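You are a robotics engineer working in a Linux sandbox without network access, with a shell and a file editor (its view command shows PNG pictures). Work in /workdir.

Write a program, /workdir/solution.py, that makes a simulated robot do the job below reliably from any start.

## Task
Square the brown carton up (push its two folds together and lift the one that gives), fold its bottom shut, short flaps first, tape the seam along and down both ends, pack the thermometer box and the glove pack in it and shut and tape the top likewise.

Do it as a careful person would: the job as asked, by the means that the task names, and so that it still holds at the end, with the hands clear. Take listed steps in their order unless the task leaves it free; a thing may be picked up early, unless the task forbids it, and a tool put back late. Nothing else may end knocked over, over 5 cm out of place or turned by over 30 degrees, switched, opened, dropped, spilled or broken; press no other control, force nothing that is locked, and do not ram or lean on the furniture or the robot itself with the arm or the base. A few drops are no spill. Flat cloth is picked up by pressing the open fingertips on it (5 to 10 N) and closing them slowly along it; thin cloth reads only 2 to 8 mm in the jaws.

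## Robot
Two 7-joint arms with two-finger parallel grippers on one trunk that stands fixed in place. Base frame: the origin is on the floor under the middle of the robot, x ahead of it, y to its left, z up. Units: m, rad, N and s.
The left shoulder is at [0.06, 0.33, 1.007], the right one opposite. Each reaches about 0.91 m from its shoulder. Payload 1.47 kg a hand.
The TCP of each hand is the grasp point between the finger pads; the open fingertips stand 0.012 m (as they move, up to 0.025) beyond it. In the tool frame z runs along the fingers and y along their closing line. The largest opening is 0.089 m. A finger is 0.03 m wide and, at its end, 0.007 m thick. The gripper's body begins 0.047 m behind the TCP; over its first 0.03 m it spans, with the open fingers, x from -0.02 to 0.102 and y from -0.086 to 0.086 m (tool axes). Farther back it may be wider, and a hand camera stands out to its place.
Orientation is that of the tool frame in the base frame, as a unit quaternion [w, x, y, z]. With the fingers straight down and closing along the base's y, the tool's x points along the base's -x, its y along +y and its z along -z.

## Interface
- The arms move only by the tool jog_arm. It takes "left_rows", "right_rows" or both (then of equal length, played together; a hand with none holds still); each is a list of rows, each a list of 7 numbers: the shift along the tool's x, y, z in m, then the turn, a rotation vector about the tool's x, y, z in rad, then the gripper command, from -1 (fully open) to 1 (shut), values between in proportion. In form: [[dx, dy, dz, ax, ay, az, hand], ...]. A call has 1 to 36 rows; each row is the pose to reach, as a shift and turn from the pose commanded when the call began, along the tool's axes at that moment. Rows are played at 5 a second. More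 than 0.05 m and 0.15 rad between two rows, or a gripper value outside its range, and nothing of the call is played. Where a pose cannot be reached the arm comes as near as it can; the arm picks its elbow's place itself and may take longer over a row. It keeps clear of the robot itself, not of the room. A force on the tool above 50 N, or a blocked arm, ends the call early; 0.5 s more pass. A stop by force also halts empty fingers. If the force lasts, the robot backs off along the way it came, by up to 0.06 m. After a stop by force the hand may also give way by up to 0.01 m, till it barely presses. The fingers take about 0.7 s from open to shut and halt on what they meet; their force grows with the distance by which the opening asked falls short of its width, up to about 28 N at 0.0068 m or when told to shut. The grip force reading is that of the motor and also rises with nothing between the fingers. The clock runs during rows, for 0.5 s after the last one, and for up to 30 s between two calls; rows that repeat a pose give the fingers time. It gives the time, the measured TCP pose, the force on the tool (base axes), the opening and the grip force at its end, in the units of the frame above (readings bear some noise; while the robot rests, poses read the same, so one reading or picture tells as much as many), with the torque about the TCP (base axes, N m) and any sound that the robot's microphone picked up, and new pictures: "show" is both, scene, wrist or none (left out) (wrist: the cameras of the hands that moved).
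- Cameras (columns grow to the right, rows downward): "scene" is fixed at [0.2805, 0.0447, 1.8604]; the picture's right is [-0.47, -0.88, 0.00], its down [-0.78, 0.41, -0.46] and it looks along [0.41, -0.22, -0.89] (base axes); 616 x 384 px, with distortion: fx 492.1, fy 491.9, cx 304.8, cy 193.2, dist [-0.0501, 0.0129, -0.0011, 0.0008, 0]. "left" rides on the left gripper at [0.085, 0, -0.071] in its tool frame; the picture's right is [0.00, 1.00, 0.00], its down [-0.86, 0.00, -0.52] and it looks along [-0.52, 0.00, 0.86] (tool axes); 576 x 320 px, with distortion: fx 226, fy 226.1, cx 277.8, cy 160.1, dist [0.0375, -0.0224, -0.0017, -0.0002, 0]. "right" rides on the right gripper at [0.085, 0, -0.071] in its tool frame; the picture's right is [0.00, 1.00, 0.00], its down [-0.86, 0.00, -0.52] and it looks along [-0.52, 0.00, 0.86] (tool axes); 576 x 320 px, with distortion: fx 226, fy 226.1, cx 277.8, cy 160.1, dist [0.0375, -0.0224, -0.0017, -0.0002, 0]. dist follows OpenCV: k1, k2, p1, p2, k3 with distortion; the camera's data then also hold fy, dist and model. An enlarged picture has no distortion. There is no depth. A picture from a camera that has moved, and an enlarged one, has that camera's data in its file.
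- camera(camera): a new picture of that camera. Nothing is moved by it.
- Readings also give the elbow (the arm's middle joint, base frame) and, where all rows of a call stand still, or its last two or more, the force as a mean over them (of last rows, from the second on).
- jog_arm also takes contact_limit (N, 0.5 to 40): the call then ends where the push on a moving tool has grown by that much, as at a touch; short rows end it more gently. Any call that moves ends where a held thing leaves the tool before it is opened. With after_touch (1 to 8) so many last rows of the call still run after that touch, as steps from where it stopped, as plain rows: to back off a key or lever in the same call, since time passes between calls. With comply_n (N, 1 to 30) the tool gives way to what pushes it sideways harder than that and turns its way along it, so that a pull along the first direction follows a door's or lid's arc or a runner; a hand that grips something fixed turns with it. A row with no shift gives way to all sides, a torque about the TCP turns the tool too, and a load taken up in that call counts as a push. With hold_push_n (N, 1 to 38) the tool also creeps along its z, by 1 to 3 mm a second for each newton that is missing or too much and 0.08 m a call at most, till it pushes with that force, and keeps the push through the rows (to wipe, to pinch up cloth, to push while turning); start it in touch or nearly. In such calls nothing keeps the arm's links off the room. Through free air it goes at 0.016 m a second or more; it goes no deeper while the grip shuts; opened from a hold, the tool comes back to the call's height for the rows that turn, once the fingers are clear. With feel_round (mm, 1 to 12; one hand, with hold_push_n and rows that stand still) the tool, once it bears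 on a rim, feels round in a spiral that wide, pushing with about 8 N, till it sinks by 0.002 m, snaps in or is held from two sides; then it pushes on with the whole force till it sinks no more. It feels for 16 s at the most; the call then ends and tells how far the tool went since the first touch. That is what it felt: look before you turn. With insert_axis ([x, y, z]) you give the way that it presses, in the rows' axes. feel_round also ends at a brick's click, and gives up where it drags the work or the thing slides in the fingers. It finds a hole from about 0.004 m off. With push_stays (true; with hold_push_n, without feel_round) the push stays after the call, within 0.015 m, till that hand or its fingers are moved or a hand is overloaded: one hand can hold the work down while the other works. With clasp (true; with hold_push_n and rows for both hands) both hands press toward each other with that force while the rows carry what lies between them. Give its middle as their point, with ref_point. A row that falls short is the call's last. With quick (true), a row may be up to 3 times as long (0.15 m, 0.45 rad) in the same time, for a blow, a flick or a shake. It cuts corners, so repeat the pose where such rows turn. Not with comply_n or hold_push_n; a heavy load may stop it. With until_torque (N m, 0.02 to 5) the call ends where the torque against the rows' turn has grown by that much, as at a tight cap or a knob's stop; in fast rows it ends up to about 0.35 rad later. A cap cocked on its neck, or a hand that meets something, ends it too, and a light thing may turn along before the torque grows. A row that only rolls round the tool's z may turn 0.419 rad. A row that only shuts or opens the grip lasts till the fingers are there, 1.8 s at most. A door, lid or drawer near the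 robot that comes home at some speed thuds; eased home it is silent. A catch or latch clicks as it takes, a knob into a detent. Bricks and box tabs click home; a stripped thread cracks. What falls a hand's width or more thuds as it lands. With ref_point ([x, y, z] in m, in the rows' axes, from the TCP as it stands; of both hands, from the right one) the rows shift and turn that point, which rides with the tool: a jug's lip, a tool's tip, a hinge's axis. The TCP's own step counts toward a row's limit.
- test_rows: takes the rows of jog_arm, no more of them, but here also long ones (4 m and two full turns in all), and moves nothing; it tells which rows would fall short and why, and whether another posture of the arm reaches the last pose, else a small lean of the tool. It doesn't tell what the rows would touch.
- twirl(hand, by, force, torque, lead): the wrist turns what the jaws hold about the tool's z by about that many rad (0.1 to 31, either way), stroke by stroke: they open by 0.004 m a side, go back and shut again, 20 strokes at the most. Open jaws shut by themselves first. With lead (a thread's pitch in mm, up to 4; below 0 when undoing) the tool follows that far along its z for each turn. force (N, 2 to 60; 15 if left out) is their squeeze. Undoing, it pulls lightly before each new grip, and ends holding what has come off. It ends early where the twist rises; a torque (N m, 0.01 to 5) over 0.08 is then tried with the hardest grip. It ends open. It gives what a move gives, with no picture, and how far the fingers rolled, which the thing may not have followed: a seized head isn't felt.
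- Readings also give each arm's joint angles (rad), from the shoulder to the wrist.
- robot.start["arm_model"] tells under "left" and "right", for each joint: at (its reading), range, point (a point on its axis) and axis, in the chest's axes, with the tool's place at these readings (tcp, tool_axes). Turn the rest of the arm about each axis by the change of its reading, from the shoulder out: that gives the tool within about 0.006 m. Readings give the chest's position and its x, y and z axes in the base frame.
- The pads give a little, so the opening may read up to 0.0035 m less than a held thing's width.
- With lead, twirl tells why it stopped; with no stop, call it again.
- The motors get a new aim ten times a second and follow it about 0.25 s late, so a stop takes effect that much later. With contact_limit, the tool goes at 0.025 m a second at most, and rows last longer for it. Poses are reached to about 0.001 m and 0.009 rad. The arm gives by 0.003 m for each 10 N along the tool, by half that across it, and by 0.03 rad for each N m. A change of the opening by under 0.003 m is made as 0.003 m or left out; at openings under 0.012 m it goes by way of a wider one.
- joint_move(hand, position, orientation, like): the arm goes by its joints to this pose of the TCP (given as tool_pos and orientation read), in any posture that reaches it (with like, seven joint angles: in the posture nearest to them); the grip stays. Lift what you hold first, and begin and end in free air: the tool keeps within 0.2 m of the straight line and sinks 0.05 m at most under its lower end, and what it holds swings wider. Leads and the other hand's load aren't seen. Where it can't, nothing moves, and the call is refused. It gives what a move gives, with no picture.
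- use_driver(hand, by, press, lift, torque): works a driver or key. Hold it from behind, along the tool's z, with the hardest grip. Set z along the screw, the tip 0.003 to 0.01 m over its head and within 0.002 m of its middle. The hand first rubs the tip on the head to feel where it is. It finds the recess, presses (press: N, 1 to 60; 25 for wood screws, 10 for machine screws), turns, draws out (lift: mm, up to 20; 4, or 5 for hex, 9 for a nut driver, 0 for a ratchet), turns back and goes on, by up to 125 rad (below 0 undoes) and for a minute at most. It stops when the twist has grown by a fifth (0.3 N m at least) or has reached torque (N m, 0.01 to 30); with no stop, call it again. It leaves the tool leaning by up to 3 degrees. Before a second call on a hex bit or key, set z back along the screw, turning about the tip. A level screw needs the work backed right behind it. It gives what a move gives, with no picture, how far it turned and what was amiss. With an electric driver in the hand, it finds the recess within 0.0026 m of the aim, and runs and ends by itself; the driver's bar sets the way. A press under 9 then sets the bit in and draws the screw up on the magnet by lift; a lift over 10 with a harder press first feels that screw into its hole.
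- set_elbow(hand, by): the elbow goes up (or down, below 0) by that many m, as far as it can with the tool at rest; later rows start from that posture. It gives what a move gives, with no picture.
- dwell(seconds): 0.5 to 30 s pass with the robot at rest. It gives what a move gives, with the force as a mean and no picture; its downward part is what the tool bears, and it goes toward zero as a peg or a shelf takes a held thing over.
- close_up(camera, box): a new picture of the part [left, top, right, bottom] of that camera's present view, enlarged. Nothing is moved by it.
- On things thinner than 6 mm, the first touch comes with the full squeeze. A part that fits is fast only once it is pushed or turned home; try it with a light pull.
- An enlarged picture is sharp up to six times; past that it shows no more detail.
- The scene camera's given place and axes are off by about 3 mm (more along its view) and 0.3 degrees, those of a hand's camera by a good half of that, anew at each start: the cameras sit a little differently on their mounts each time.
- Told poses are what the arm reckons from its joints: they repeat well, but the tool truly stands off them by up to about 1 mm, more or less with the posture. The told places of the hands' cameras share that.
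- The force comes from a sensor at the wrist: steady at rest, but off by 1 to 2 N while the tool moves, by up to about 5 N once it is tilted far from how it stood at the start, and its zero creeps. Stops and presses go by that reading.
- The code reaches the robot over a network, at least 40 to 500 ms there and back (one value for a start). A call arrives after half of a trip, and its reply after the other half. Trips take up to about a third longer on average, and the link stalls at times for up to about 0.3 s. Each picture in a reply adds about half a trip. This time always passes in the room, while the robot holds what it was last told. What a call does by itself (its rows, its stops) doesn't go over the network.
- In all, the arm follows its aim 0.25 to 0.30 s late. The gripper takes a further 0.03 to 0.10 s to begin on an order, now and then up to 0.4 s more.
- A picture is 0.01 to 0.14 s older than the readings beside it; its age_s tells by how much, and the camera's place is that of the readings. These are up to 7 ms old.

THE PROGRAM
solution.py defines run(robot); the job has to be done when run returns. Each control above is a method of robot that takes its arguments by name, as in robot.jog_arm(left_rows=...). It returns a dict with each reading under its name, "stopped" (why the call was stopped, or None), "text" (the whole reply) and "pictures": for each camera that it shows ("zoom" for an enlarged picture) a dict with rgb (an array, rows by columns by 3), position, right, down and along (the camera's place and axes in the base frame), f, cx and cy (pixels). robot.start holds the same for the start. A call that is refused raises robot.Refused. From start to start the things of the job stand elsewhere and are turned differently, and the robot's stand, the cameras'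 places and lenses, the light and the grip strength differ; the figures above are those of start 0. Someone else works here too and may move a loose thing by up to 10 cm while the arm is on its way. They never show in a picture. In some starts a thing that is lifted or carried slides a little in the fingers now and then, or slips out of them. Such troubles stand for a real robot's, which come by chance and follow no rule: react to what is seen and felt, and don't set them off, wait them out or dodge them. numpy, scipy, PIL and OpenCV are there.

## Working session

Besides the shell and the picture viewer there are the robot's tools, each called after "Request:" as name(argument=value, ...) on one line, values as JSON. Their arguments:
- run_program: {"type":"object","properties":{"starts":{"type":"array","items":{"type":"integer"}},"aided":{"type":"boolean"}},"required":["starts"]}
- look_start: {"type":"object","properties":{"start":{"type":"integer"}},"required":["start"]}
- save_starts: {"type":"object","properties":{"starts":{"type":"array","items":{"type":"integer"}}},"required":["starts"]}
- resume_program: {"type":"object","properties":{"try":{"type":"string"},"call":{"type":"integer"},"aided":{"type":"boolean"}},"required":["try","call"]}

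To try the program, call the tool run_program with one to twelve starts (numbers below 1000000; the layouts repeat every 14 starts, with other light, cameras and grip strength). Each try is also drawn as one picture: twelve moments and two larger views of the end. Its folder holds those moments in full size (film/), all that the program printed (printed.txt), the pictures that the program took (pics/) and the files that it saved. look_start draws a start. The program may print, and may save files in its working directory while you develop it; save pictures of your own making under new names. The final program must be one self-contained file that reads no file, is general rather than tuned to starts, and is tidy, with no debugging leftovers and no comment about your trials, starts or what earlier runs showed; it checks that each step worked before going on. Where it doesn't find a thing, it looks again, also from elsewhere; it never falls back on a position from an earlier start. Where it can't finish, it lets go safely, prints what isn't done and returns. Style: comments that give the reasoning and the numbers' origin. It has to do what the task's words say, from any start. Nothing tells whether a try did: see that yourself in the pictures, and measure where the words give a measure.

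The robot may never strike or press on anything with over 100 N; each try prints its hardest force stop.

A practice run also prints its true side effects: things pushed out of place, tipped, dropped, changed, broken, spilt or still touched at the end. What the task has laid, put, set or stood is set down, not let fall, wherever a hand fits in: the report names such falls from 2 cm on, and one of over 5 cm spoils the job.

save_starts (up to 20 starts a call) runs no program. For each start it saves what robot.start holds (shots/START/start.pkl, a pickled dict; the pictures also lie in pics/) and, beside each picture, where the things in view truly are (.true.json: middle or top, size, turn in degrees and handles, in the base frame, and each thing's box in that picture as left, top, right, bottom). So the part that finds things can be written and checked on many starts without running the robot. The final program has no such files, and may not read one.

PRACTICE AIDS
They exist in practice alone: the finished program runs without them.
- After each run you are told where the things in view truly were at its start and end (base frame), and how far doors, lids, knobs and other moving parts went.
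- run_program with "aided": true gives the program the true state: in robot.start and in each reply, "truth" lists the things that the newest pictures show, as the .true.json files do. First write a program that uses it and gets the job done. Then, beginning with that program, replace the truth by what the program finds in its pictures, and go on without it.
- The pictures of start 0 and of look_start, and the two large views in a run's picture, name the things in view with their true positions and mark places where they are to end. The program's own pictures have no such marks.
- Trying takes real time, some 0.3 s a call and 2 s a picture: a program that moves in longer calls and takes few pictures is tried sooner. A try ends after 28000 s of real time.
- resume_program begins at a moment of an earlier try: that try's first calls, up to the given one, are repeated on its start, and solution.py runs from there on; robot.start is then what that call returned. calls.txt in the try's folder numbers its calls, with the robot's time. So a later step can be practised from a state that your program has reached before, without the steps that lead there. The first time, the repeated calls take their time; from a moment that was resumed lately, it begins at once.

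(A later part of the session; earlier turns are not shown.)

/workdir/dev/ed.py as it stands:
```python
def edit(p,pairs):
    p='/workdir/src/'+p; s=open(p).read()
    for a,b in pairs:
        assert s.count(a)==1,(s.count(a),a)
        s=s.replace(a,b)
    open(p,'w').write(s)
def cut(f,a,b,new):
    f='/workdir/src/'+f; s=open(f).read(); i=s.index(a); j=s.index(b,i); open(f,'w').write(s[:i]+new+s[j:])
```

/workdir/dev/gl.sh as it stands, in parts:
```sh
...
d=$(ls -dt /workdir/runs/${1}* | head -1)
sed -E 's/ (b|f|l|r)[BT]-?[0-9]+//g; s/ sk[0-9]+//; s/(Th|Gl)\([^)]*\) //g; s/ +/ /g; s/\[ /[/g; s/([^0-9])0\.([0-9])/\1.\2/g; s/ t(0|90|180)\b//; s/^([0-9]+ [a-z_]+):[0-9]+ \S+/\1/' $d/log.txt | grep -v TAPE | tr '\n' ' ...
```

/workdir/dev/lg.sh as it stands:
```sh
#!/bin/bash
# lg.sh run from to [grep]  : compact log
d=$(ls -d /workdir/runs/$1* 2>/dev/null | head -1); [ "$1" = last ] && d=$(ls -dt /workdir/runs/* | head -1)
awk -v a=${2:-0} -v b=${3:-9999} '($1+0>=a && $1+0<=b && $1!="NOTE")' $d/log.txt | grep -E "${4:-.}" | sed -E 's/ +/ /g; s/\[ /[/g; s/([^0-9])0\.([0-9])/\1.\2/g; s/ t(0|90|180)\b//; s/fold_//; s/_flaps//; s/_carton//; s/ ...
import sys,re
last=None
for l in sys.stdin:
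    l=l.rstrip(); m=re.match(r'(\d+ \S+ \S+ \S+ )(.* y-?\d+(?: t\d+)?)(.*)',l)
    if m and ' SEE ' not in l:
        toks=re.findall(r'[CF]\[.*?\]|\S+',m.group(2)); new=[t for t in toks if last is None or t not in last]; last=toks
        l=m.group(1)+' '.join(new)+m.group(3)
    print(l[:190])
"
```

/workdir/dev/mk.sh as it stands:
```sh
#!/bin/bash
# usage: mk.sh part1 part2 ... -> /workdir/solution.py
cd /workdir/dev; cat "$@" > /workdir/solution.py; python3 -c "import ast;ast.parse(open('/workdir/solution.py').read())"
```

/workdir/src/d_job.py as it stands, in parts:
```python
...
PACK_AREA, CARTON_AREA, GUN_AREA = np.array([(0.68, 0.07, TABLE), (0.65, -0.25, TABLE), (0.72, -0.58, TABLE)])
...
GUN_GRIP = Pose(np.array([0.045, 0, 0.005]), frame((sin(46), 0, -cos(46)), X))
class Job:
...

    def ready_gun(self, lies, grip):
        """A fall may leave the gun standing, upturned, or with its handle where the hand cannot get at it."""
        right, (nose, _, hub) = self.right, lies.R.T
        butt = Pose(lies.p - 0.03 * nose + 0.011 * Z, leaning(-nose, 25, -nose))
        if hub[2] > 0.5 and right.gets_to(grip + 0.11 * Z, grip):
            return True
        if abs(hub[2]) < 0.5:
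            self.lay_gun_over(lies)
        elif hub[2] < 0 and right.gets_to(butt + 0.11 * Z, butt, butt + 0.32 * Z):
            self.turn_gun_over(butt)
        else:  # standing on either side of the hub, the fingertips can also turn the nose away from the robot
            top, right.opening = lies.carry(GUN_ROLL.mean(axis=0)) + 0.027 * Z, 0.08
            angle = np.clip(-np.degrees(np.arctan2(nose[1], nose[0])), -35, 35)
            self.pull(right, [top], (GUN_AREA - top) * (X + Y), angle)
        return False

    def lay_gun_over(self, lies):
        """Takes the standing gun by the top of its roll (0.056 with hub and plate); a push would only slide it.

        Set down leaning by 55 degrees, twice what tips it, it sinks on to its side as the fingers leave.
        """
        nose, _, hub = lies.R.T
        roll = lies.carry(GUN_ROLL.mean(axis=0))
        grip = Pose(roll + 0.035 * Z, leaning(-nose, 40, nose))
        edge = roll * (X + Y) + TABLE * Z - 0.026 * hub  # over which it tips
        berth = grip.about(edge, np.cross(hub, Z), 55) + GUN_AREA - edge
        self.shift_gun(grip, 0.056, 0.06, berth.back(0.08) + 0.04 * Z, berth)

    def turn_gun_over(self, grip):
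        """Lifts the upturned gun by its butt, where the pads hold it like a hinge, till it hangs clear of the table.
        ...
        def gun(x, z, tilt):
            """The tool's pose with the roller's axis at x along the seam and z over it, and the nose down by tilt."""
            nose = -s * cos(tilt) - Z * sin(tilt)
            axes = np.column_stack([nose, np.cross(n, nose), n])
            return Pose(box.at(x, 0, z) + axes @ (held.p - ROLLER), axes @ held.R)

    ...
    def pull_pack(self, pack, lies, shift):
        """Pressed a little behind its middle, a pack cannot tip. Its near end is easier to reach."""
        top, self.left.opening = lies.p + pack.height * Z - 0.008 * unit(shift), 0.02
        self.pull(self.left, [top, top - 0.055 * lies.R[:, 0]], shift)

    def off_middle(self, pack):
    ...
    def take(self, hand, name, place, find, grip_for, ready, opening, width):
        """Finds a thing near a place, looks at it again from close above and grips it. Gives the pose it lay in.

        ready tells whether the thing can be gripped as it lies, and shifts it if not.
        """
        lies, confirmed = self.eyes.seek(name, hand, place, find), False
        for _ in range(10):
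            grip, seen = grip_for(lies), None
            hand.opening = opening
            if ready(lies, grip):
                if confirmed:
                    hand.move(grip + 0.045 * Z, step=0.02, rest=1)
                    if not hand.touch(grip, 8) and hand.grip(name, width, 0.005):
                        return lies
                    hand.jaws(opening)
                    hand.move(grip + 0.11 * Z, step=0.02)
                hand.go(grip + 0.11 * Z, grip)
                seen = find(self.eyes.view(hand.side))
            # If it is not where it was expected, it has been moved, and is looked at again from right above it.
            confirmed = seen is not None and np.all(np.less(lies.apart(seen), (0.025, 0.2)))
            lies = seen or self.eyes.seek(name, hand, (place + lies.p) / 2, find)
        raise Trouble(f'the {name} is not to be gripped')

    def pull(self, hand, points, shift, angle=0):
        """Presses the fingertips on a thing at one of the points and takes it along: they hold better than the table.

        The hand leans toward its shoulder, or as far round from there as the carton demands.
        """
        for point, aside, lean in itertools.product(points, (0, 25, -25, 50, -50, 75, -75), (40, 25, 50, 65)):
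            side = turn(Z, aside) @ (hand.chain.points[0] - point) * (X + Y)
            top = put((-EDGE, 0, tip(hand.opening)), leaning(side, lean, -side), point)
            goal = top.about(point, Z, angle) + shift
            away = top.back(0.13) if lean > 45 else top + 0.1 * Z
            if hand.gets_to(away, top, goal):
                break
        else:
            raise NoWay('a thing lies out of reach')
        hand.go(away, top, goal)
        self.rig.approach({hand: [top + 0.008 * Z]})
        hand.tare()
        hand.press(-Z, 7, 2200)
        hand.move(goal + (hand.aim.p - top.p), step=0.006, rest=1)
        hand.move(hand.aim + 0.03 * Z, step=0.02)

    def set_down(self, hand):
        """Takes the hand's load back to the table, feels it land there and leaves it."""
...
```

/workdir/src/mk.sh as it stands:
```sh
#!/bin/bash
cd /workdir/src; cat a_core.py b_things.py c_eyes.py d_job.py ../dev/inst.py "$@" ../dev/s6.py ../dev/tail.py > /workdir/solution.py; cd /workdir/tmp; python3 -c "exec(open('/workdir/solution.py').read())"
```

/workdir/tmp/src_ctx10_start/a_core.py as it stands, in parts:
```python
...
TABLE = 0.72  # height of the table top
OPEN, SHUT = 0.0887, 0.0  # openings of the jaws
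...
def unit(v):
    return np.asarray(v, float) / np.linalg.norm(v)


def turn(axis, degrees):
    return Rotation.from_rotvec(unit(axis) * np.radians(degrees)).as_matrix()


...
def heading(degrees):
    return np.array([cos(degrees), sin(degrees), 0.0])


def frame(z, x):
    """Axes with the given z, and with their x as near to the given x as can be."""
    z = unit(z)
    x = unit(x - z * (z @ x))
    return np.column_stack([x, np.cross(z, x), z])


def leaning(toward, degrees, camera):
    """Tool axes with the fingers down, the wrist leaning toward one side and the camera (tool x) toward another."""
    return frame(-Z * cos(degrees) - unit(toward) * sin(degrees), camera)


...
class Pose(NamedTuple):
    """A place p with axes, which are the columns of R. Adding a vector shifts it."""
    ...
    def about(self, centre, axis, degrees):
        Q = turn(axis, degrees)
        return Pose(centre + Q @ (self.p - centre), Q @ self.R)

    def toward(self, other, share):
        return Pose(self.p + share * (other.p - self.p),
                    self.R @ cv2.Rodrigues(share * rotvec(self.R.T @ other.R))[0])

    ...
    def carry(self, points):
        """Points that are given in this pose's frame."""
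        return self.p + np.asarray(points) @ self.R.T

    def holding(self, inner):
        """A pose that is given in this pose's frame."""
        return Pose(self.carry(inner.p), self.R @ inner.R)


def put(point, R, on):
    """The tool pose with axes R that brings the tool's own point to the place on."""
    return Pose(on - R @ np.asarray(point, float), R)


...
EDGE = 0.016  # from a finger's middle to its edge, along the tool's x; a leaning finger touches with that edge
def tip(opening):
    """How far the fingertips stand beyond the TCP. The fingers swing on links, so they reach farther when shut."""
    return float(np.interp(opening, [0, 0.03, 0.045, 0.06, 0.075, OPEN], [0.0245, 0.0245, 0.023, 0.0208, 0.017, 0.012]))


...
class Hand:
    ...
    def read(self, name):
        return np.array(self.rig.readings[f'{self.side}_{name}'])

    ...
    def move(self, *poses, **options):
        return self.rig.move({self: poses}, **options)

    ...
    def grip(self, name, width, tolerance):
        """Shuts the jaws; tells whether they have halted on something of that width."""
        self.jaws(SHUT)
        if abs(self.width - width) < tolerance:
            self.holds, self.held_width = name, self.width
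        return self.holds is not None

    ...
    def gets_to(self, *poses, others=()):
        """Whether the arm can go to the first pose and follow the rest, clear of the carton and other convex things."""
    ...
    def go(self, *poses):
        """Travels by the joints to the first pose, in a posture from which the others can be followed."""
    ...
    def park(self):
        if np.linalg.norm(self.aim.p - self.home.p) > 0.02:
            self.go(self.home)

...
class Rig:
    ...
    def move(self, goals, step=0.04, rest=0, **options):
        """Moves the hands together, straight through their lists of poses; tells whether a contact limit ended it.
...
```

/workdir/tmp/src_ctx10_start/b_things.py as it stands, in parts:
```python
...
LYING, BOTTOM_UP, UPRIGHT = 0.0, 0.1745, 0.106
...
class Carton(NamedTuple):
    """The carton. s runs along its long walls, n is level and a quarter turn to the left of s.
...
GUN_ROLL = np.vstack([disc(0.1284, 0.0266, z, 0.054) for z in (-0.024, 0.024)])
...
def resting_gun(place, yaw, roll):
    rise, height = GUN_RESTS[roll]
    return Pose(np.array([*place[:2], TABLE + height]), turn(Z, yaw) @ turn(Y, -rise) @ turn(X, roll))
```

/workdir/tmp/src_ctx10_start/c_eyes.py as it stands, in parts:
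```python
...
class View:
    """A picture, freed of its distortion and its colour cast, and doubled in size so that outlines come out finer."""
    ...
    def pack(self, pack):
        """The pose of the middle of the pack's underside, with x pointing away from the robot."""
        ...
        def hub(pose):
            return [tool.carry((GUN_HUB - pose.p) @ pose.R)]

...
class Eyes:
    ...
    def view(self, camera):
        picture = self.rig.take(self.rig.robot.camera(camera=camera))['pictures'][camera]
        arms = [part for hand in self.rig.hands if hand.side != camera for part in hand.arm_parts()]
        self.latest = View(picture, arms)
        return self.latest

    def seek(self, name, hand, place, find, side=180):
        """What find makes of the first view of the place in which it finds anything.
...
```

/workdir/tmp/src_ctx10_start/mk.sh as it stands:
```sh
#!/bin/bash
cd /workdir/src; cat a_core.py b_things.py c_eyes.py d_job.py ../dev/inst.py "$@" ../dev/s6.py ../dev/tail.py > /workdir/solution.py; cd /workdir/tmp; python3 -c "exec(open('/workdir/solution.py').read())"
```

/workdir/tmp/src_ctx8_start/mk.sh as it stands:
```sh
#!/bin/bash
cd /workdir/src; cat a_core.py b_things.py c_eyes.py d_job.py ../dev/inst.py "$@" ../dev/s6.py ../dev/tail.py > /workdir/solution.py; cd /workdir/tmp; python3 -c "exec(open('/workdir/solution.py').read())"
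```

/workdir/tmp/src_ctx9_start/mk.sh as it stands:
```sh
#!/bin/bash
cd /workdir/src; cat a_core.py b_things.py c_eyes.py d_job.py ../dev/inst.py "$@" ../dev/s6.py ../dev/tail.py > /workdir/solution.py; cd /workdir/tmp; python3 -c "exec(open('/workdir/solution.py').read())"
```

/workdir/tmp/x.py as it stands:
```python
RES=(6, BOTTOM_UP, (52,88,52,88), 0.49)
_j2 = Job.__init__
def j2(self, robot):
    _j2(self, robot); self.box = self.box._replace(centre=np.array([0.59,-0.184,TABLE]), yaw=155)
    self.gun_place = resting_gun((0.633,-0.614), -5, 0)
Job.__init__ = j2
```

```bash
cd /workdir/src; cat ../tmp/cov_g.txt; python3 - <<'EOF'
exec(open('/workdir/dev/ed.py').read())
cut('d_job.py',"    def ready_gun(self, lies, grip):","    def lay_gun_over(",'''    def ready_gun(self, lies, grip):
        """A fall may leave the gun standing, upturned, or with its handle where the hand cannot get at it."""
        right, (nose, _, hub) = self.right, lies.R.T
        butt = Pose(lies.p - 0.03 * nose + 0.011 * Z, leaning(-nose, 25, -nose))
        roll = lies.carry(GUN_ROLL.mean(axis=0))
        astray = (roll - GUN_AREA) * (X + Y)
        if hub[2] > 0.5 and right.gets_to(grip + 0.11 * Z, grip):
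            return True
        if abs(hub[2]) < 0.5:
            self.lay_gun_over(lies)
        elif hub[2] < 0 and right.gets_to(butt + 0.11 * Z, butt, butt + 0.32 * Z):
            self.turn_gun_over(butt)
        elif np.linalg.norm(astray) > 0.05:
            self.pull(right, [roll + 0.027 * Z], -astray)
        else:  # pulled by its butt, it swings round its heavy roll till the nose points away from the robot
            angle = np.clip(-np.degrees(np.arctan2(nose[1], nose[0])), -50, 50)
            self.pull(right, [butt.p + 0.004 * Z], butt.about(roll, Z, angle).p - butt.p)
        return False

''')
edit('d_job.py',[
("""        top, self.left.opening = lies.p + pack.height * Z - 0.008 * unit(shift), 0.02
        self.pull(self.left, [top, top - 0.055 * lies.R[:, 0]], shift)
""","""        top = lies.p + pack.height * Z - 0.008 * unit(shift)
        self.pull(self.left, [top, top - 0.055 * lies.R[:, 0]], shift, 0.02)
"""),
("def pull(self, hand, points, shift, angle=0):","def pull(self, hand, points, shift, opening=SHUT):"),
("""        for point, aside, lean in itertools.product(points, (0, 25, -25, 50, -50, 75, -75), (40, 25, 50, 65)):
""","""        hand.opening = opening
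        for point, aside, lean in itertools.product(points, (0, 25, -25, 50, -50, 75, -75), (40, 25, 50, 65)):
"""),
("""            top = put((-EDGE, 0, tip(hand.opening)), leaning(side, lean, -side), point)
            goal = top.about(point, Z, angle) + shift
""","""            top = put((-EDGE, 0, tip(opening)), leaning(side, lean, -side), point)
"""),
("hand.gets_to(away, top, goal):","hand.gets_to(away, top, top + shift):"),
("hand.go(away, top, goal)","hand.go(away, top, top + shift)"),
("hand.move(goal + (hand.aim.p - top.p), step=0.006, rest=1)","hand.move(hand.aim + shift, step=0.006, rest=1)"),
])
EOF
./mk.sh ../dev/res.py ../tmp/x.py; sed -n 185,190p ../runs/080_start137/calls.txt
```

```text
((0, 0, 0.1745), (60, 0, 0.1745), (-60, 0, 0.1745), (120, 0, 0.1745), (-120, 0, 0.1745), (180, 0, 0.1745)) -0.15 -0.7500000000000001
0.97  R R R R R R R | R R R R R R R | R R R R R R R | R R p p R R R | R R R R R R R | R R p R R R R
0.91  R R p . . R R | R R p p p p R | R R R R R R R | R p p p p p R | R R p p R R R | R p p p p R R
0.85  # # p . . . . | R . . p p p p | R R p p . . R | R p p p p p p | R R p p p p R | R # p p p p p
0.79  # # p . . . . | R R . . p p p | R # # p . . . | # # p p p p p | # p p p p p p | # # p p p p p
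0.73  # # p . . . . | # # # . . p p | # # # p . . . | # # # p p p p | # R p p p p p | # # p p p p p
0.67  # # # . . . . | # # # . . . p | # # # p . . . | # # # p p p p | # # p p p p p | # # p p p p p
0.61  # # # . . . . | # # # . . . p | # # # p . . . | # # # p p p p | # # # p . . . | # # p p p p p
((0, 180, 0.1745), (60, 180, 0.1745), (-60, 180, 0.1745), (120, 180, 0.1745), (-120, 180, 0.1745), (180, 180, 0.1745)) -0.15 -0.7500000000000001
0.97  R R R R R R R | R R R R R R R | R R R R R R R | R R R R R R R | R R p p R R R | R R p p R R R
0.91  R R p t t R R | R R R R R R R | R R p p p R R | R R p p p R R | R R p p p p R | R p p p p p R
0.85  # # p t t t R | R p p p p p R | R p p p p p R | R p p p p p R | R R p p p p p | # p p p p p p
0.79  # # p t t t t | R t t p p p p | # # # p p t t | R # # p p p p | # R p p p p p | # # p p p p p
0.73  # # p t t t t | # t t t p p p | # # # p t t t | # # # p p p p | # # p p p p p | # # # p p p p
0.67  # # t t t t t | # # # t t p p | # # # p t t t | # # # p p p p | # # p p p p p | # # # p p p p
0.61  # # t t t t t | # # # t t p p | # # # p t t t | # # # p p p p | # # # p p p p | # # p p p p p
196.91394424438477
185 504.0 s jog_arm
186 506.0 s jog_arm
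187 509.2 s joint_move
188 511.5 s jog_arm
189 514.0 s joint_move
190 514.3 s camera
```

Request:
resume_program(try="080_start137", call=188, aided=true)

```text
start 137: the program ran to its end; ended at 625 s after 40 calls; force stops 0; side effects: pc gun on the floor; picture: runs/081_start137/film.png
truly, at the start (base frame, m): thermometer box middle [0.63, 0.018, 0.74], turned -16.0 degrees; brown carton inside top [0.644, -0.174, 0.793], turned -86.0 degrees; glove pack middle [0.759, 0.149, 0.739], turned -15.0 degrees; brown carton back bottom flap middle [0.612, -0.316, 0.731], turned to 0.0 degrees (shut 90.0, open 0.0); brown carton front bottom flap middle [0.602, -0.177, 0.722], turned to 0.0 degrees (shut 90.0, open 0.0); brown carton left bottom flap middle [0.603, -0.142, 0.728], turned to 0.0 degrees (shut 90.0, open 0.0); brown carton right bottom flap middle [0.619, -0.351, 0.724], turned to -0.0 degrees (shut 90.0, open 0.0)
truly, at the end (base frame, m): brown carton middle [0.623, -0.118, 0.841], turned 155.0 degrees; thermometer box middle [0.63, 0.018, 0.74], turned -16.0 degrees; glove pack middle [0.759, 0.149, 0.739], turned -15.0 degrees; brown carton back bottom flap middle [0.571, -0.221, 0.914], turned to 52.3 degrees (shut 90.0, open 0.0); brown carton back wall middle [0.559, -0.247, 0.841], turned to 91.8 degrees (shut 90.0, open 0.0); brown carton right bottom flap middle [0.526, -0.154, 0.889], turned to 88.2 degrees (shut 90.0, open 0.0); brown carton right wall middle [0.494, -0.138, 0.841], turned to 88.2 degrees (shut 90.0, open 0.0); brown carton front bottom flap middle [0.611, -0.144, 0.914], turned to 52.4 degrees (shut 90.0, open 0.0); brown carton left bottom flap middle [0.656, -0.212, 0.889], turned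 to 88.2 degrees (shut 90.0, open 0.0); brown carton back top flap middle [0.559, -0.247, 0.755], turned to 0.5 degrees (shut 90.0, open 0.0); brown carton right top flap middle [0.494, -0.138, 0.759], turned to -0.0 degrees (shut 90.0, open 0.0); brown carton left wall middle [0.688, -0.228, 0.841], turned to 88.2 degrees (shut 90.0, open 0.0)
truly, parts that move: brown carton back bottom flap turns from 90 (shut) to 0 (open) degrees: 0 at the start, 0 to 52.3 on the way, 52.3 at the end; brown carton front bottom flap turns from 90 (shut) to 0 (open) degrees: 0 at the start, 0 to 52.4 on the way, 52.4 at the end; brown carton left bottom flap turns from 90 (shut) to 0 (open) degrees: 0 at the start, 0 to 88.2 on the way, 88.2 at the end; brown carton right bottom flap turns from 90 (shut) to 0 (open) degrees: -0 at the start, -0 to 88.2 on the way, 88.2 at the end; brown carton back wall turns from 90 (shut) to 0 (open) degrees: 91.8 at the start, 91.8 to 91.8 on the way, 91.8 at the end; brown carton right wall turns from 90 (shut) to 0 (open) degrees: 88.2 at the start, 88.2 to 88.2 on the way, 88.2 at the end; brown carton back top flap turns from 90 (shut) to 0 (open) degrees: 0.5 at the start, 0.5 to 0.5 on the way, 0.5 at the end; brown carton right top flap turns from 90 (shut) to 0 (open) degrees: -0 at the start, -0 to -0 on the way, -0 at the end
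While trying to put the tape gun back: the tape gun is not to be seen 8 f:1633 stow_gun:1319 fetch_gun:1186
While trying to put the tape gun back: the tape gun is not to be seen 16 f:1633 stow_gun:1319 fetch_gun:1186
While trying to put the tape gun back: the tape gun is not to be seen 24 f:1633 stow_gun:1319 fetch_gun:1186
While trying to put the tape gun back: the tape gun is not to be seen 32 f:1633 stow_gun:1319 fetch_gun:1186
While trying to put the tape gun back: the tape gun is not to be seen 40 f:1633 stow_gun:1319 fetch_gun:1186
Not done: put the tape gun back 40 
STEPS
```

```bash
cd /workdir/src; cat > ../tmp/x.py <<'EOF'
def test_steps(self):
    def spoil(place, yaw):
        def f():
            if self.box is None:
                self.box = Carton(np.array([0.66,-0.2,TABLE]), -90, LYING, 2); self.left.park()
            lies = self.eyes.seek('gun', self.right, GUN_AREA, View.gun)
            self.gun_place = lies
            g = Pose(GUN_GRIP.p, frame(-Z, X * (1 if abs(yaw) < 100 else -1)))
            self.right.opening = 0.06; self.right.go(lies.holding(g) + 0.11 * Z, lies.holding(g))
            lies = self.eyes.view('right').gun() or lies
            berth = resting_gun(np.array([*place, 0]) - 0.11 * heading(yaw), yaw, 0).holding(g)
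            y0 = np.degrees(np.arctan2(lies.R[1,0], lies.R[0,0]))
            way = [Pose(lies.holding(g).toward(berth, k).p + 0.04 * Z, turn(Z, y0 + k * (yaw - y0)) @ g.R) for k in np.linspace(0, 1, 7)]
            self.right.go(lies.holding(g) + 0.11 * Z, lies.holding(g), *way, berth)
            self.right.move(lies.holding(g), step=0.01); self.right.grip('tape gun', 0.022, 0.008)
            self.right.move(*way); self.right.way_back = [berth + 0.04 * Z, berth]; self.set_down(self.right); self.right.park()
            return True
        return f
    out = []
    for place, yaw in (((0.8, -0.65), 125), ((0.75, -0.55), -125), ((0.8, -0.6), 175)):
        out += [('spoil', spoil(place, yaw), 1), ('stow', self.stow_gun, 3)]
    return out
_steps = test_steps
EOF
./mk.sh ../tmp/x.py
```

```text
(no output)
```

Request:
run_program(starts=[0], aided=true)

```text
start 0: the program ran to its end; ended at 14 s after 5 calls; force stops 0; side effects: none; picture: runs/082_start0/film.png
truly, at the start (base frame, m): thermometer box middle [0.76, 0.0, 0.74], turned -21.0 degrees; brown carton inside top [0.632, -0.214, 0.793], turned -106.0 degrees; glove pack middle [0.741, 0.105, 0.739], turned 0.0 degrees; brown carton back bottom flap middle [0.554, -0.338, 0.731], turned to 0.0 degrees (shut 90.0, open 0.0); brown carton right bottom flap middle [0.548, -0.373, 0.724], turned to -0.0 degrees (shut 90.0, open 0.0); brown carton front bottom flap middle [0.592, -0.203, 0.722], turned to 0.0 degrees (shut 90.0, open 0.0); brown carton left bottom flap middle [0.605, -0.17, 0.728], turned to 0.0 degrees (shut 90.0, open 0.0); pleated filter middle [0.65, 0.335, 0.731], turned 180.0 degrees; brown carton back wall middle [0.637, -0.361, 0.731], turned to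 178.0 degrees (shut 90.0, open 0.0); brown carton left wall middle [0.684, -0.192, 0.728], turned to 2.0 degrees (shut 90.0, open 0.0)
truly, at the end (base frame, m): thermometer box middle [0.76, 0.0, 0.74], turned -21.0 degrees; brown carton inside top [0.632, -0.214, 0.793], turned -106.0 degrees; glove pack middle [0.741, 0.105, 0.739], turned 0.0 degrees; brown carton back bottom flap middle [0.554, -0.338, 0.731], turned to 0.0 degrees (shut 90.0, open 0.0)
truly, parts that move: brown carton back bottom flap turns from 90 (shut) to 0 (open) degrees: 0 at the start, 0 to 0 on the way, 0 at the end; brown carton right bottom flap turns from 90 (shut) to 0 (open) degrees: -0 at the start, -0 to -0 on the way, -0 at the end; brown carton front bottom flap turns from 90 (shut) to 0 (open) degrees: 0 at the start, 0 to 0 on the way, 0 at the end; brown carton left bottom flap turns from 90 (shut) to 0 (open) degrees: 0 at the start, 0 to 0 on the way, 0 at the end; brown carton back wall turns from 90 (shut) to 0 (open) degrees: 178 at the start, 178 to 178 on the way, 178 at the end; brown carton left wall turns from 90 (shut) to 0 (open) degrees: 2 at the start, 2 to 2 on the way, 2 at the end; brown carton back top flap turns from 90 (shut) to 0 (open) degrees: 0 at the start, 0 to 0 on the way, 0 at the end; brown carton right top flap turns from 90 (shut) to 0 (open) degrees: -0 at the start, -0 to -0 on the way, -0 at the end
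While trying to spoil: a place is out of reach 3 f:1633 f:1651 go:327
Not done: spoil; stow; spoil; stow; spoil; stow 5 
STEPS
```

```bash
cd /workdir/src; sed -i 's/(((0.8, -0.65), 125), ((0.75, -0.55), -125), ((0.8, -0.6), 175))/(((0.68, -0.52), 120), ((0.7, -0.62), -125), ((0.66, -0.55), 175))/' ../tmp/x.py; sed -i 's/g = Pose(GUN_GRIP.p, frame(-Z, X \* (1 if abs(yaw) < 100 else -1)))/g = Pose(GUN_GRIP.p, frame(-Z, X))/' ../tmp/x.py; ./mk.sh ../tmp/x.py
```

```text
(no output)
```

Request:
run_program(starts=[0], aided=true)

```text
start 0: the program ran to its end; ended at 14 s after 5 calls; force stops 0; side effects: none; picture: runs/083_start0/film.png
truly, at the start (base frame, m): thermometer box middle [0.76, 0.0, 0.74], turned -21.0 degrees; brown carton inside top [0.632, -0.214, 0.793], turned -106.0 degrees; glove pack middle [0.741, 0.105, 0.739], turned 0.0 degrees; brown carton back bottom flap middle [0.554, -0.338, 0.731], turned to 0.0 degrees (shut 90.0, open 0.0); brown carton right bottom flap middle [0.548, -0.373, 0.724], turned to -0.0 degrees (shut 90.0, open 0.0); brown carton front bottom flap middle [0.592, -0.203, 0.722], turned to 0.0 degrees (shut 90.0, open 0.0); brown carton left bottom flap middle [0.605, -0.17, 0.728], turned to 0.0 degrees (shut 90.0, open 0.0); pleated filter middle [0.65, 0.335, 0.731], turned 180.0 degrees; brown carton back wall middle [0.637, -0.361, 0.731], turned to 178.0 degrees (shut 90.0, open 0.0); brown carton left wall middle [0.684, -0.192, 0.728], turned to 2.0 degrees (shut 90.0, open 0.0)
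truly, at the end (base frame, m): thermometer box middle [0.76, 0.0, 0.74], turned -21.0 degrees; brown carton inside top [0.632, -0.214, 0.793], turned -106.0 degrees; glove pack middle [0.741, 0.105, 0.739], turned 0.0 degrees; brown carton back bottom flap middle [0.554, -0.338, 0.731], turned to 0.0 degrees (shut 90.0, open 0.0); brown carton back wall middle [0.637, -0.361, 0.731], turned to 178.0 degrees (shut 90.0, open 0.0)
truly, parts that move: brown carton back bottom flap turns from 90 (shut) to 0 (open) degrees: 0 at the start, 0 to 0 on the way, 0 at the end; brown carton right bottom flap turns from 90 (shut) to 0 (open) degrees: -0 at the start, -0 to -0 on the way, -0 at the end; brown carton front bottom flap turns from 90 (shut) to 0 (open) degrees: 0 at the start, 0 to 0 on the way, 0 at the end; brown carton left bottom flap turns from 90 (shut) to 0 (open) degrees: 0 at the start, 0 to 0 on the way, 0 at the end; brown carton back wall turns from 90 (shut) to 0 (open) degrees: 178 at the start, 178 to 178 on the way, 178 at the end; brown carton left wall turns from 90 (shut) to 0 (open) degrees: 2 at the start, 2 to 2 on the way, 2 at the end; brown carton back top flap turns from 90 (shut) to 0 (open) degrees: 0 at the start, 0 to 0 on the way, 0 at the end; brown carton right top flap turns from 90 (shut) to 0 (open) degrees: -0 at the start, -0 to -0 on the way, -0 at the end
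While trying to spoil: a place is out of reach 3 f:1633 f:1651 go:327
Not done: spoil; stow; spoil; stow; spoil; stow 5 
STEPS
```

```bash
cd /workdir/src; cat > ../tmp/x.py <<'EOF'
def test_steps(self):
    def spoil(n, angle):
        def f():
            if self.box is None:
                self.box = Carton(np.array([0.66,-0.2,TABLE]), -90, LYING, 2); self.left.park()
            for k in range(n):
                lies = self.eyes.seek('gun', self.right, GUN_AREA, View.gun)
                self.gun_place = self.gun_place or lies
                nose = lies.R[:, 0]; butt = Pose(lies.p - 0.03 * nose + 0.011 * Z, leaning(-nose, 25, -nose)); roll = lies.carry(GUN_ROLL.mean(axis=0))
                if np.linalg.norm((roll - GUN_AREA)[:2]) > 0.05:
                    self.pull(self.right, [roll + 0.027 * Z], (GUN_AREA - roll) * (X + Y))
                else:
                    self.pull(self.right, [butt.p + 0.004 * Z], butt.about(roll, Z, angle).p - butt.p)
            return True
        return f
    out = []
    for n, a in ((5, 50), (4, -50)):
        out += [('spoil', spoil(n, a), 1), ('stow', self.stow_gun, 3)]
    return out
_steps = test_steps
EOF
./mk.sh ../tmp/x.py
```

```text
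(no output)
```

Request:
run_program(starts=[0], aided=true)

```text
start 0: the program ran to its end; ended at 516 s after 217 calls; force stops 0; side effects: none; picture: runs/084_start0/film.png
truly, at the start (base frame, m): thermometer box middle [0.76, 0.0, 0.74], turned -21.0 degrees; brown carton inside top [0.632, -0.214, 0.793], turned -106.0 degrees; glove pack middle [0.741, 0.105, 0.739], turned 0.0 degrees; brown carton back bottom flap middle [0.554, -0.338, 0.731], turned to 0.0 degrees (shut 90.0, open 0.0); brown carton right bottom flap middle [0.548, -0.373, 0.724], turned to -0.0 degrees (shut 90.0, open 0.0); brown carton front bottom flap middle [0.592, -0.203, 0.722], turned to 0.0 degrees (shut 90.0, open 0.0); brown carton left bottom flap middle [0.605, -0.17, 0.728], turned to 0.0 degrees (shut 90.0, open 0.0); pleated filter middle [0.65, 0.335, 0.731], turned 180.0 degrees; brown carton back wall middle [0.637, -0.361, 0.731], turned to 178.0 degrees (shut 90.0, open 0.0); brown carton left wall middle [0.684, -0.192, 0.728], turned to 2.0 degrees (shut 90.0, open 0.0)
truly, at the end (base frame, m): thermometer box middle [0.76, 0.0, 0.74], turned -21.0 degrees; brown carton inside top [0.631, -0.133, 0.793], turned -124.0 degrees; glove pack middle [0.741, 0.105, 0.739], turned 0.0 degrees; brown carton right bottom flap middle [0.502, -0.257, 0.724], turned to 0.0 degrees (shut 90.0, open 0.0); brown carton right wall middle [0.57, -0.303, 0.724], turned to 2.0 degrees (shut 90.0, open 0.0); brown carton back bottom flap middle [0.518, -0.226, 0.731], turned to 0.0 degrees (shut 90.0, open 0.0); brown carton back wall middle [0.59, -0.274, 0.731], turned to 178.0 degrees (shut 90.0, open 0.0)
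truly, parts that move: brown carton back bottom flap turns from 90 (shut) to 0 (open) degrees: 0 at the start, 0 to 0 on the way, 0 at the end; brown carton right bottom flap turns from 90 (shut) to 0 (open) degrees: -0 at the start, -0 to -0 on the way, 0 at the end; brown carton front bottom flap turns from 90 (shut) to 0 (open) degrees: 0 at the start, 0 to 0 on the way, 0 at the end; brown carton left bottom flap turns from 90 (shut) to 0 (open) degrees: 0 at the start, 0 to 0 on the way, 0 at the end; brown carton back wall turns from 90 (shut) to 0 (open) degrees: 178 at the start, 178 to 178 on the way, 178 at the end; brown carton left wall turns from 90 (shut) to 0 (open) degrees: 2 at the start, 2 to 2 on the way, 2 at the end; brown carton back top flap turns from 90 (shut) to 0 (open) degrees: 0 at the start, 0 to 0.5 on the way, 0.5 at the end; brown carton right top flap turns from 90 (shut) to 0 (open) degrees: -0 at the start, -0 to -0 on the way, -0 at the end
STEPS 75 107 171 216
```

```bash
cd /workdir; sed -E 's/ (b|f|l|r)[BT]-?[0-9]+//g; s/ sk[0-9]+//; s/(Th|Gl)\([^)]*\) //g' runs/084_start0/log.txt | grep -E "SEE|DONE|thud|STOP" | cut -c1-140; dev/lg.sh 084_start0 18 32 | cut -c1-140
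```

```text
3 SEE 1 right gun [ 0.731 -0.592  0.749] y-5.2 | [[ 0.732 -0.593  0.749]] -6.
19 SEE 2 right gun [ 0.589 -0.594  0.749] y-5.5 | [[ 0.59  -0.595  0.749]] -5.
36 SEE 3 right gun [ 0.641 -0.673  0.749] y66.0 | [[ 0.642 -0.674  0.746]] 66.
48 SEE 4 right gun [ 0.646 -0.686  0.749] y47.5 | [[ 0.646 -0.687  0.749]] 47.
65 SEE 5 right gun [ 0.742 -0.695  0.749] y122.6 | [[ 0.743 -0.697  0.749]] 122.
NOTE DONE spoil 75 [] Gun(0.742,-0.613,0.749,112,0) 
78 SEE 6 right gun [ 0.792 -0.691  0.749] y112.5 | [[ 0.793 -0.693  0.749]] 112.
95 SEE 7 right gun [ 0.7   -0.705  0.749] y44.2 | [[ 0.7   -0.707  0.749]] 44.
98 SEE 8 right gun [ 0.701 -0.705  0.749] y43.8 | [[ 0.7   -0.707  0.749]] 44.
105 set_down:1523 [0,0,0]89 [1,0,-2]22 Gun(0.825,-0.584,0.749,-5,0)   STOP stopped in row 12 (right hand): the force on the t
NOTE DONE stow 107 [] Gun(0.825,-0.584,0.749,-5,0) 
110 SEE 9 right gun [ 0.73  -0.593  0.749] y-6.0 | [[ 0.73  -0.592  0.749]] -5.
125 SEE 10 right gun [ 0.59  -0.592  0.749] y-5.7 | [[ 0.59  -0.593  0.749]] -5.
142 SEE 11 right gun [ 0.621 -0.512  0.749] y-73.7 | [[ 0.62  -0.512  0.749]] -73.
157 SEE 12 right gun [ 0.63  -0.491  0.749] y-58.1 | [[ 0.629 -0.491  0.749]] -57.
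NOTE DONE spoil 171 [] Gun(0.674,-0.557,0.749,-124,0) 
174 SEE 13 right gun [ 0.711 -0.471  0.749] y-124.0 | [[ 0.711 -0.47   0.749]] -124.
187 SEE 14 right gun [ 0.767 -0.459  0.749] y-123.0 | [[ 0.768 -0.458  0.749]] -122.
204 SEE 15 right gun [ 0.68  -0.469  0.749] y-54.5 | [[ 0.679 -0.469  0.749]] -54.
207 SEE 16 right gun [ 0.68  -0.469  0.749] y-54.0 | [[ 0.679 -0.469  0.749]] -54.
214 set_down:1523 [0,0,-1]89 [0,0,-3]22 Gun(0.824,-0.585,0.749,-6,0)   STOP stopped in row 11 (right hand): the force on the t
NOTE DONE stow 216 [] Gun(0.824,-0.585,0.749,-6,0) 
18 f:1649 [0,0,0]89 [0,0,0]89 sk2 Th(.760,.000,.740,-21,0) Gl(.741,.105,.739,0,0) Gun(.684,-.586,.749,-5,0)
19 SEE 2 right gun [.589 -.594 .749] y-5.5 | [[.59 -.595 .749]] -5.
20 pull:1510 [0,0,0]89 [0,0,0]0 sk2 Th(.760,.000,.740,-21,0) Gl(.741,.105,.739,0,0) Gun(.684,-.586,.749,-5,0)
21 pull:1510 [0,0,0]89 [0,0,0]0 sk2 Th(.760,.000,.740,-21,0) Gl(.741,.105,.739,0,0) Gun(.684,-.586,.749,-5,0)
22 pull:1511 [0,0,0]89 [0,0,0]0 sk2 Th(.760,.000,.740,-21,0) Gl(.741,.105,.739,0,0) Gun(.684,-.586,.749,-5,0)
23 pull:1513 [0,0,0]89 [0,0,0]0 sk2 Th(.760,.000,.740,-21,0) Gl(.741,.105,.739,0,0) Gun(.684,-.586,.749,-5,0)
24 pull:1513 [0,0,0]89 [0,0,0]0 sk2 Th(.760,.000,.740,-21,0) Gl(.741,.105,.739,0,0) Gun(.684,-.586,.749,-5,0)
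25 pull:1513 [0,0,0]89 [-1,-1,4]0 sk2 Th(.760,.000,.740,-21,0) Gl(.741,.105,.739,0,0) Gun(.684,-.586,.749,-5,0)
26 pull:1513 [0,0,0]89 [-1,-2,4]0 sk2 Th(.760,.000,.740,-21,0) Gl(.741,.105,.739,0,0) Gun(.684,-.586,.750,-5,1)
27 pull:1513 [0,0,0]89 [0,-2,4]0 sk2 Th(.760,.000,.740,-21,0) Gl(.741,.105,.739,0,0) Gun(.684,-.586,.750,-5,2)
28 pull:1513 [0,0,0]89 [0,-2,4]0 sk2 Th(.760,.000,.740,-21,0) Gl(.741,.105,.739,0,0) Gun(.684,-.586,.751,-5,3)
29 pull:1513 [0,0,0]89 [0,-1,4]0 sk2 Th(.760,.000,.740,-21,0) Gl(.741,.105,.739,0,0) Gun(.684,-.586,.752,-5,4)
30 pull:1513 [0,0,0]89 [0,-2,4]0 sk2 Th(.760,.000,.740,-21,0) Gl(.741,.105,.739,0,0) Gun(.684,-.586,.752,-5,5)
31 pull:1513 [0,0,0]89 [0,-2,4]0 sk2 Th(.760,.000,.740,-21,0) Gl(.741,.105,.739,0,0) Gun(.684,-.586,.753,-5,6)
32 pull:1514 [0,0,0]89 [0,0,3]0 sk2 Th(.760,.000,.740,-21,0) Gl(.741,.105,.739,0,0) Gun(.662,-.583,.753,67,6)
```

```bash
cd /workdir/src; ./mk.sh
```

```text
(no output)
```

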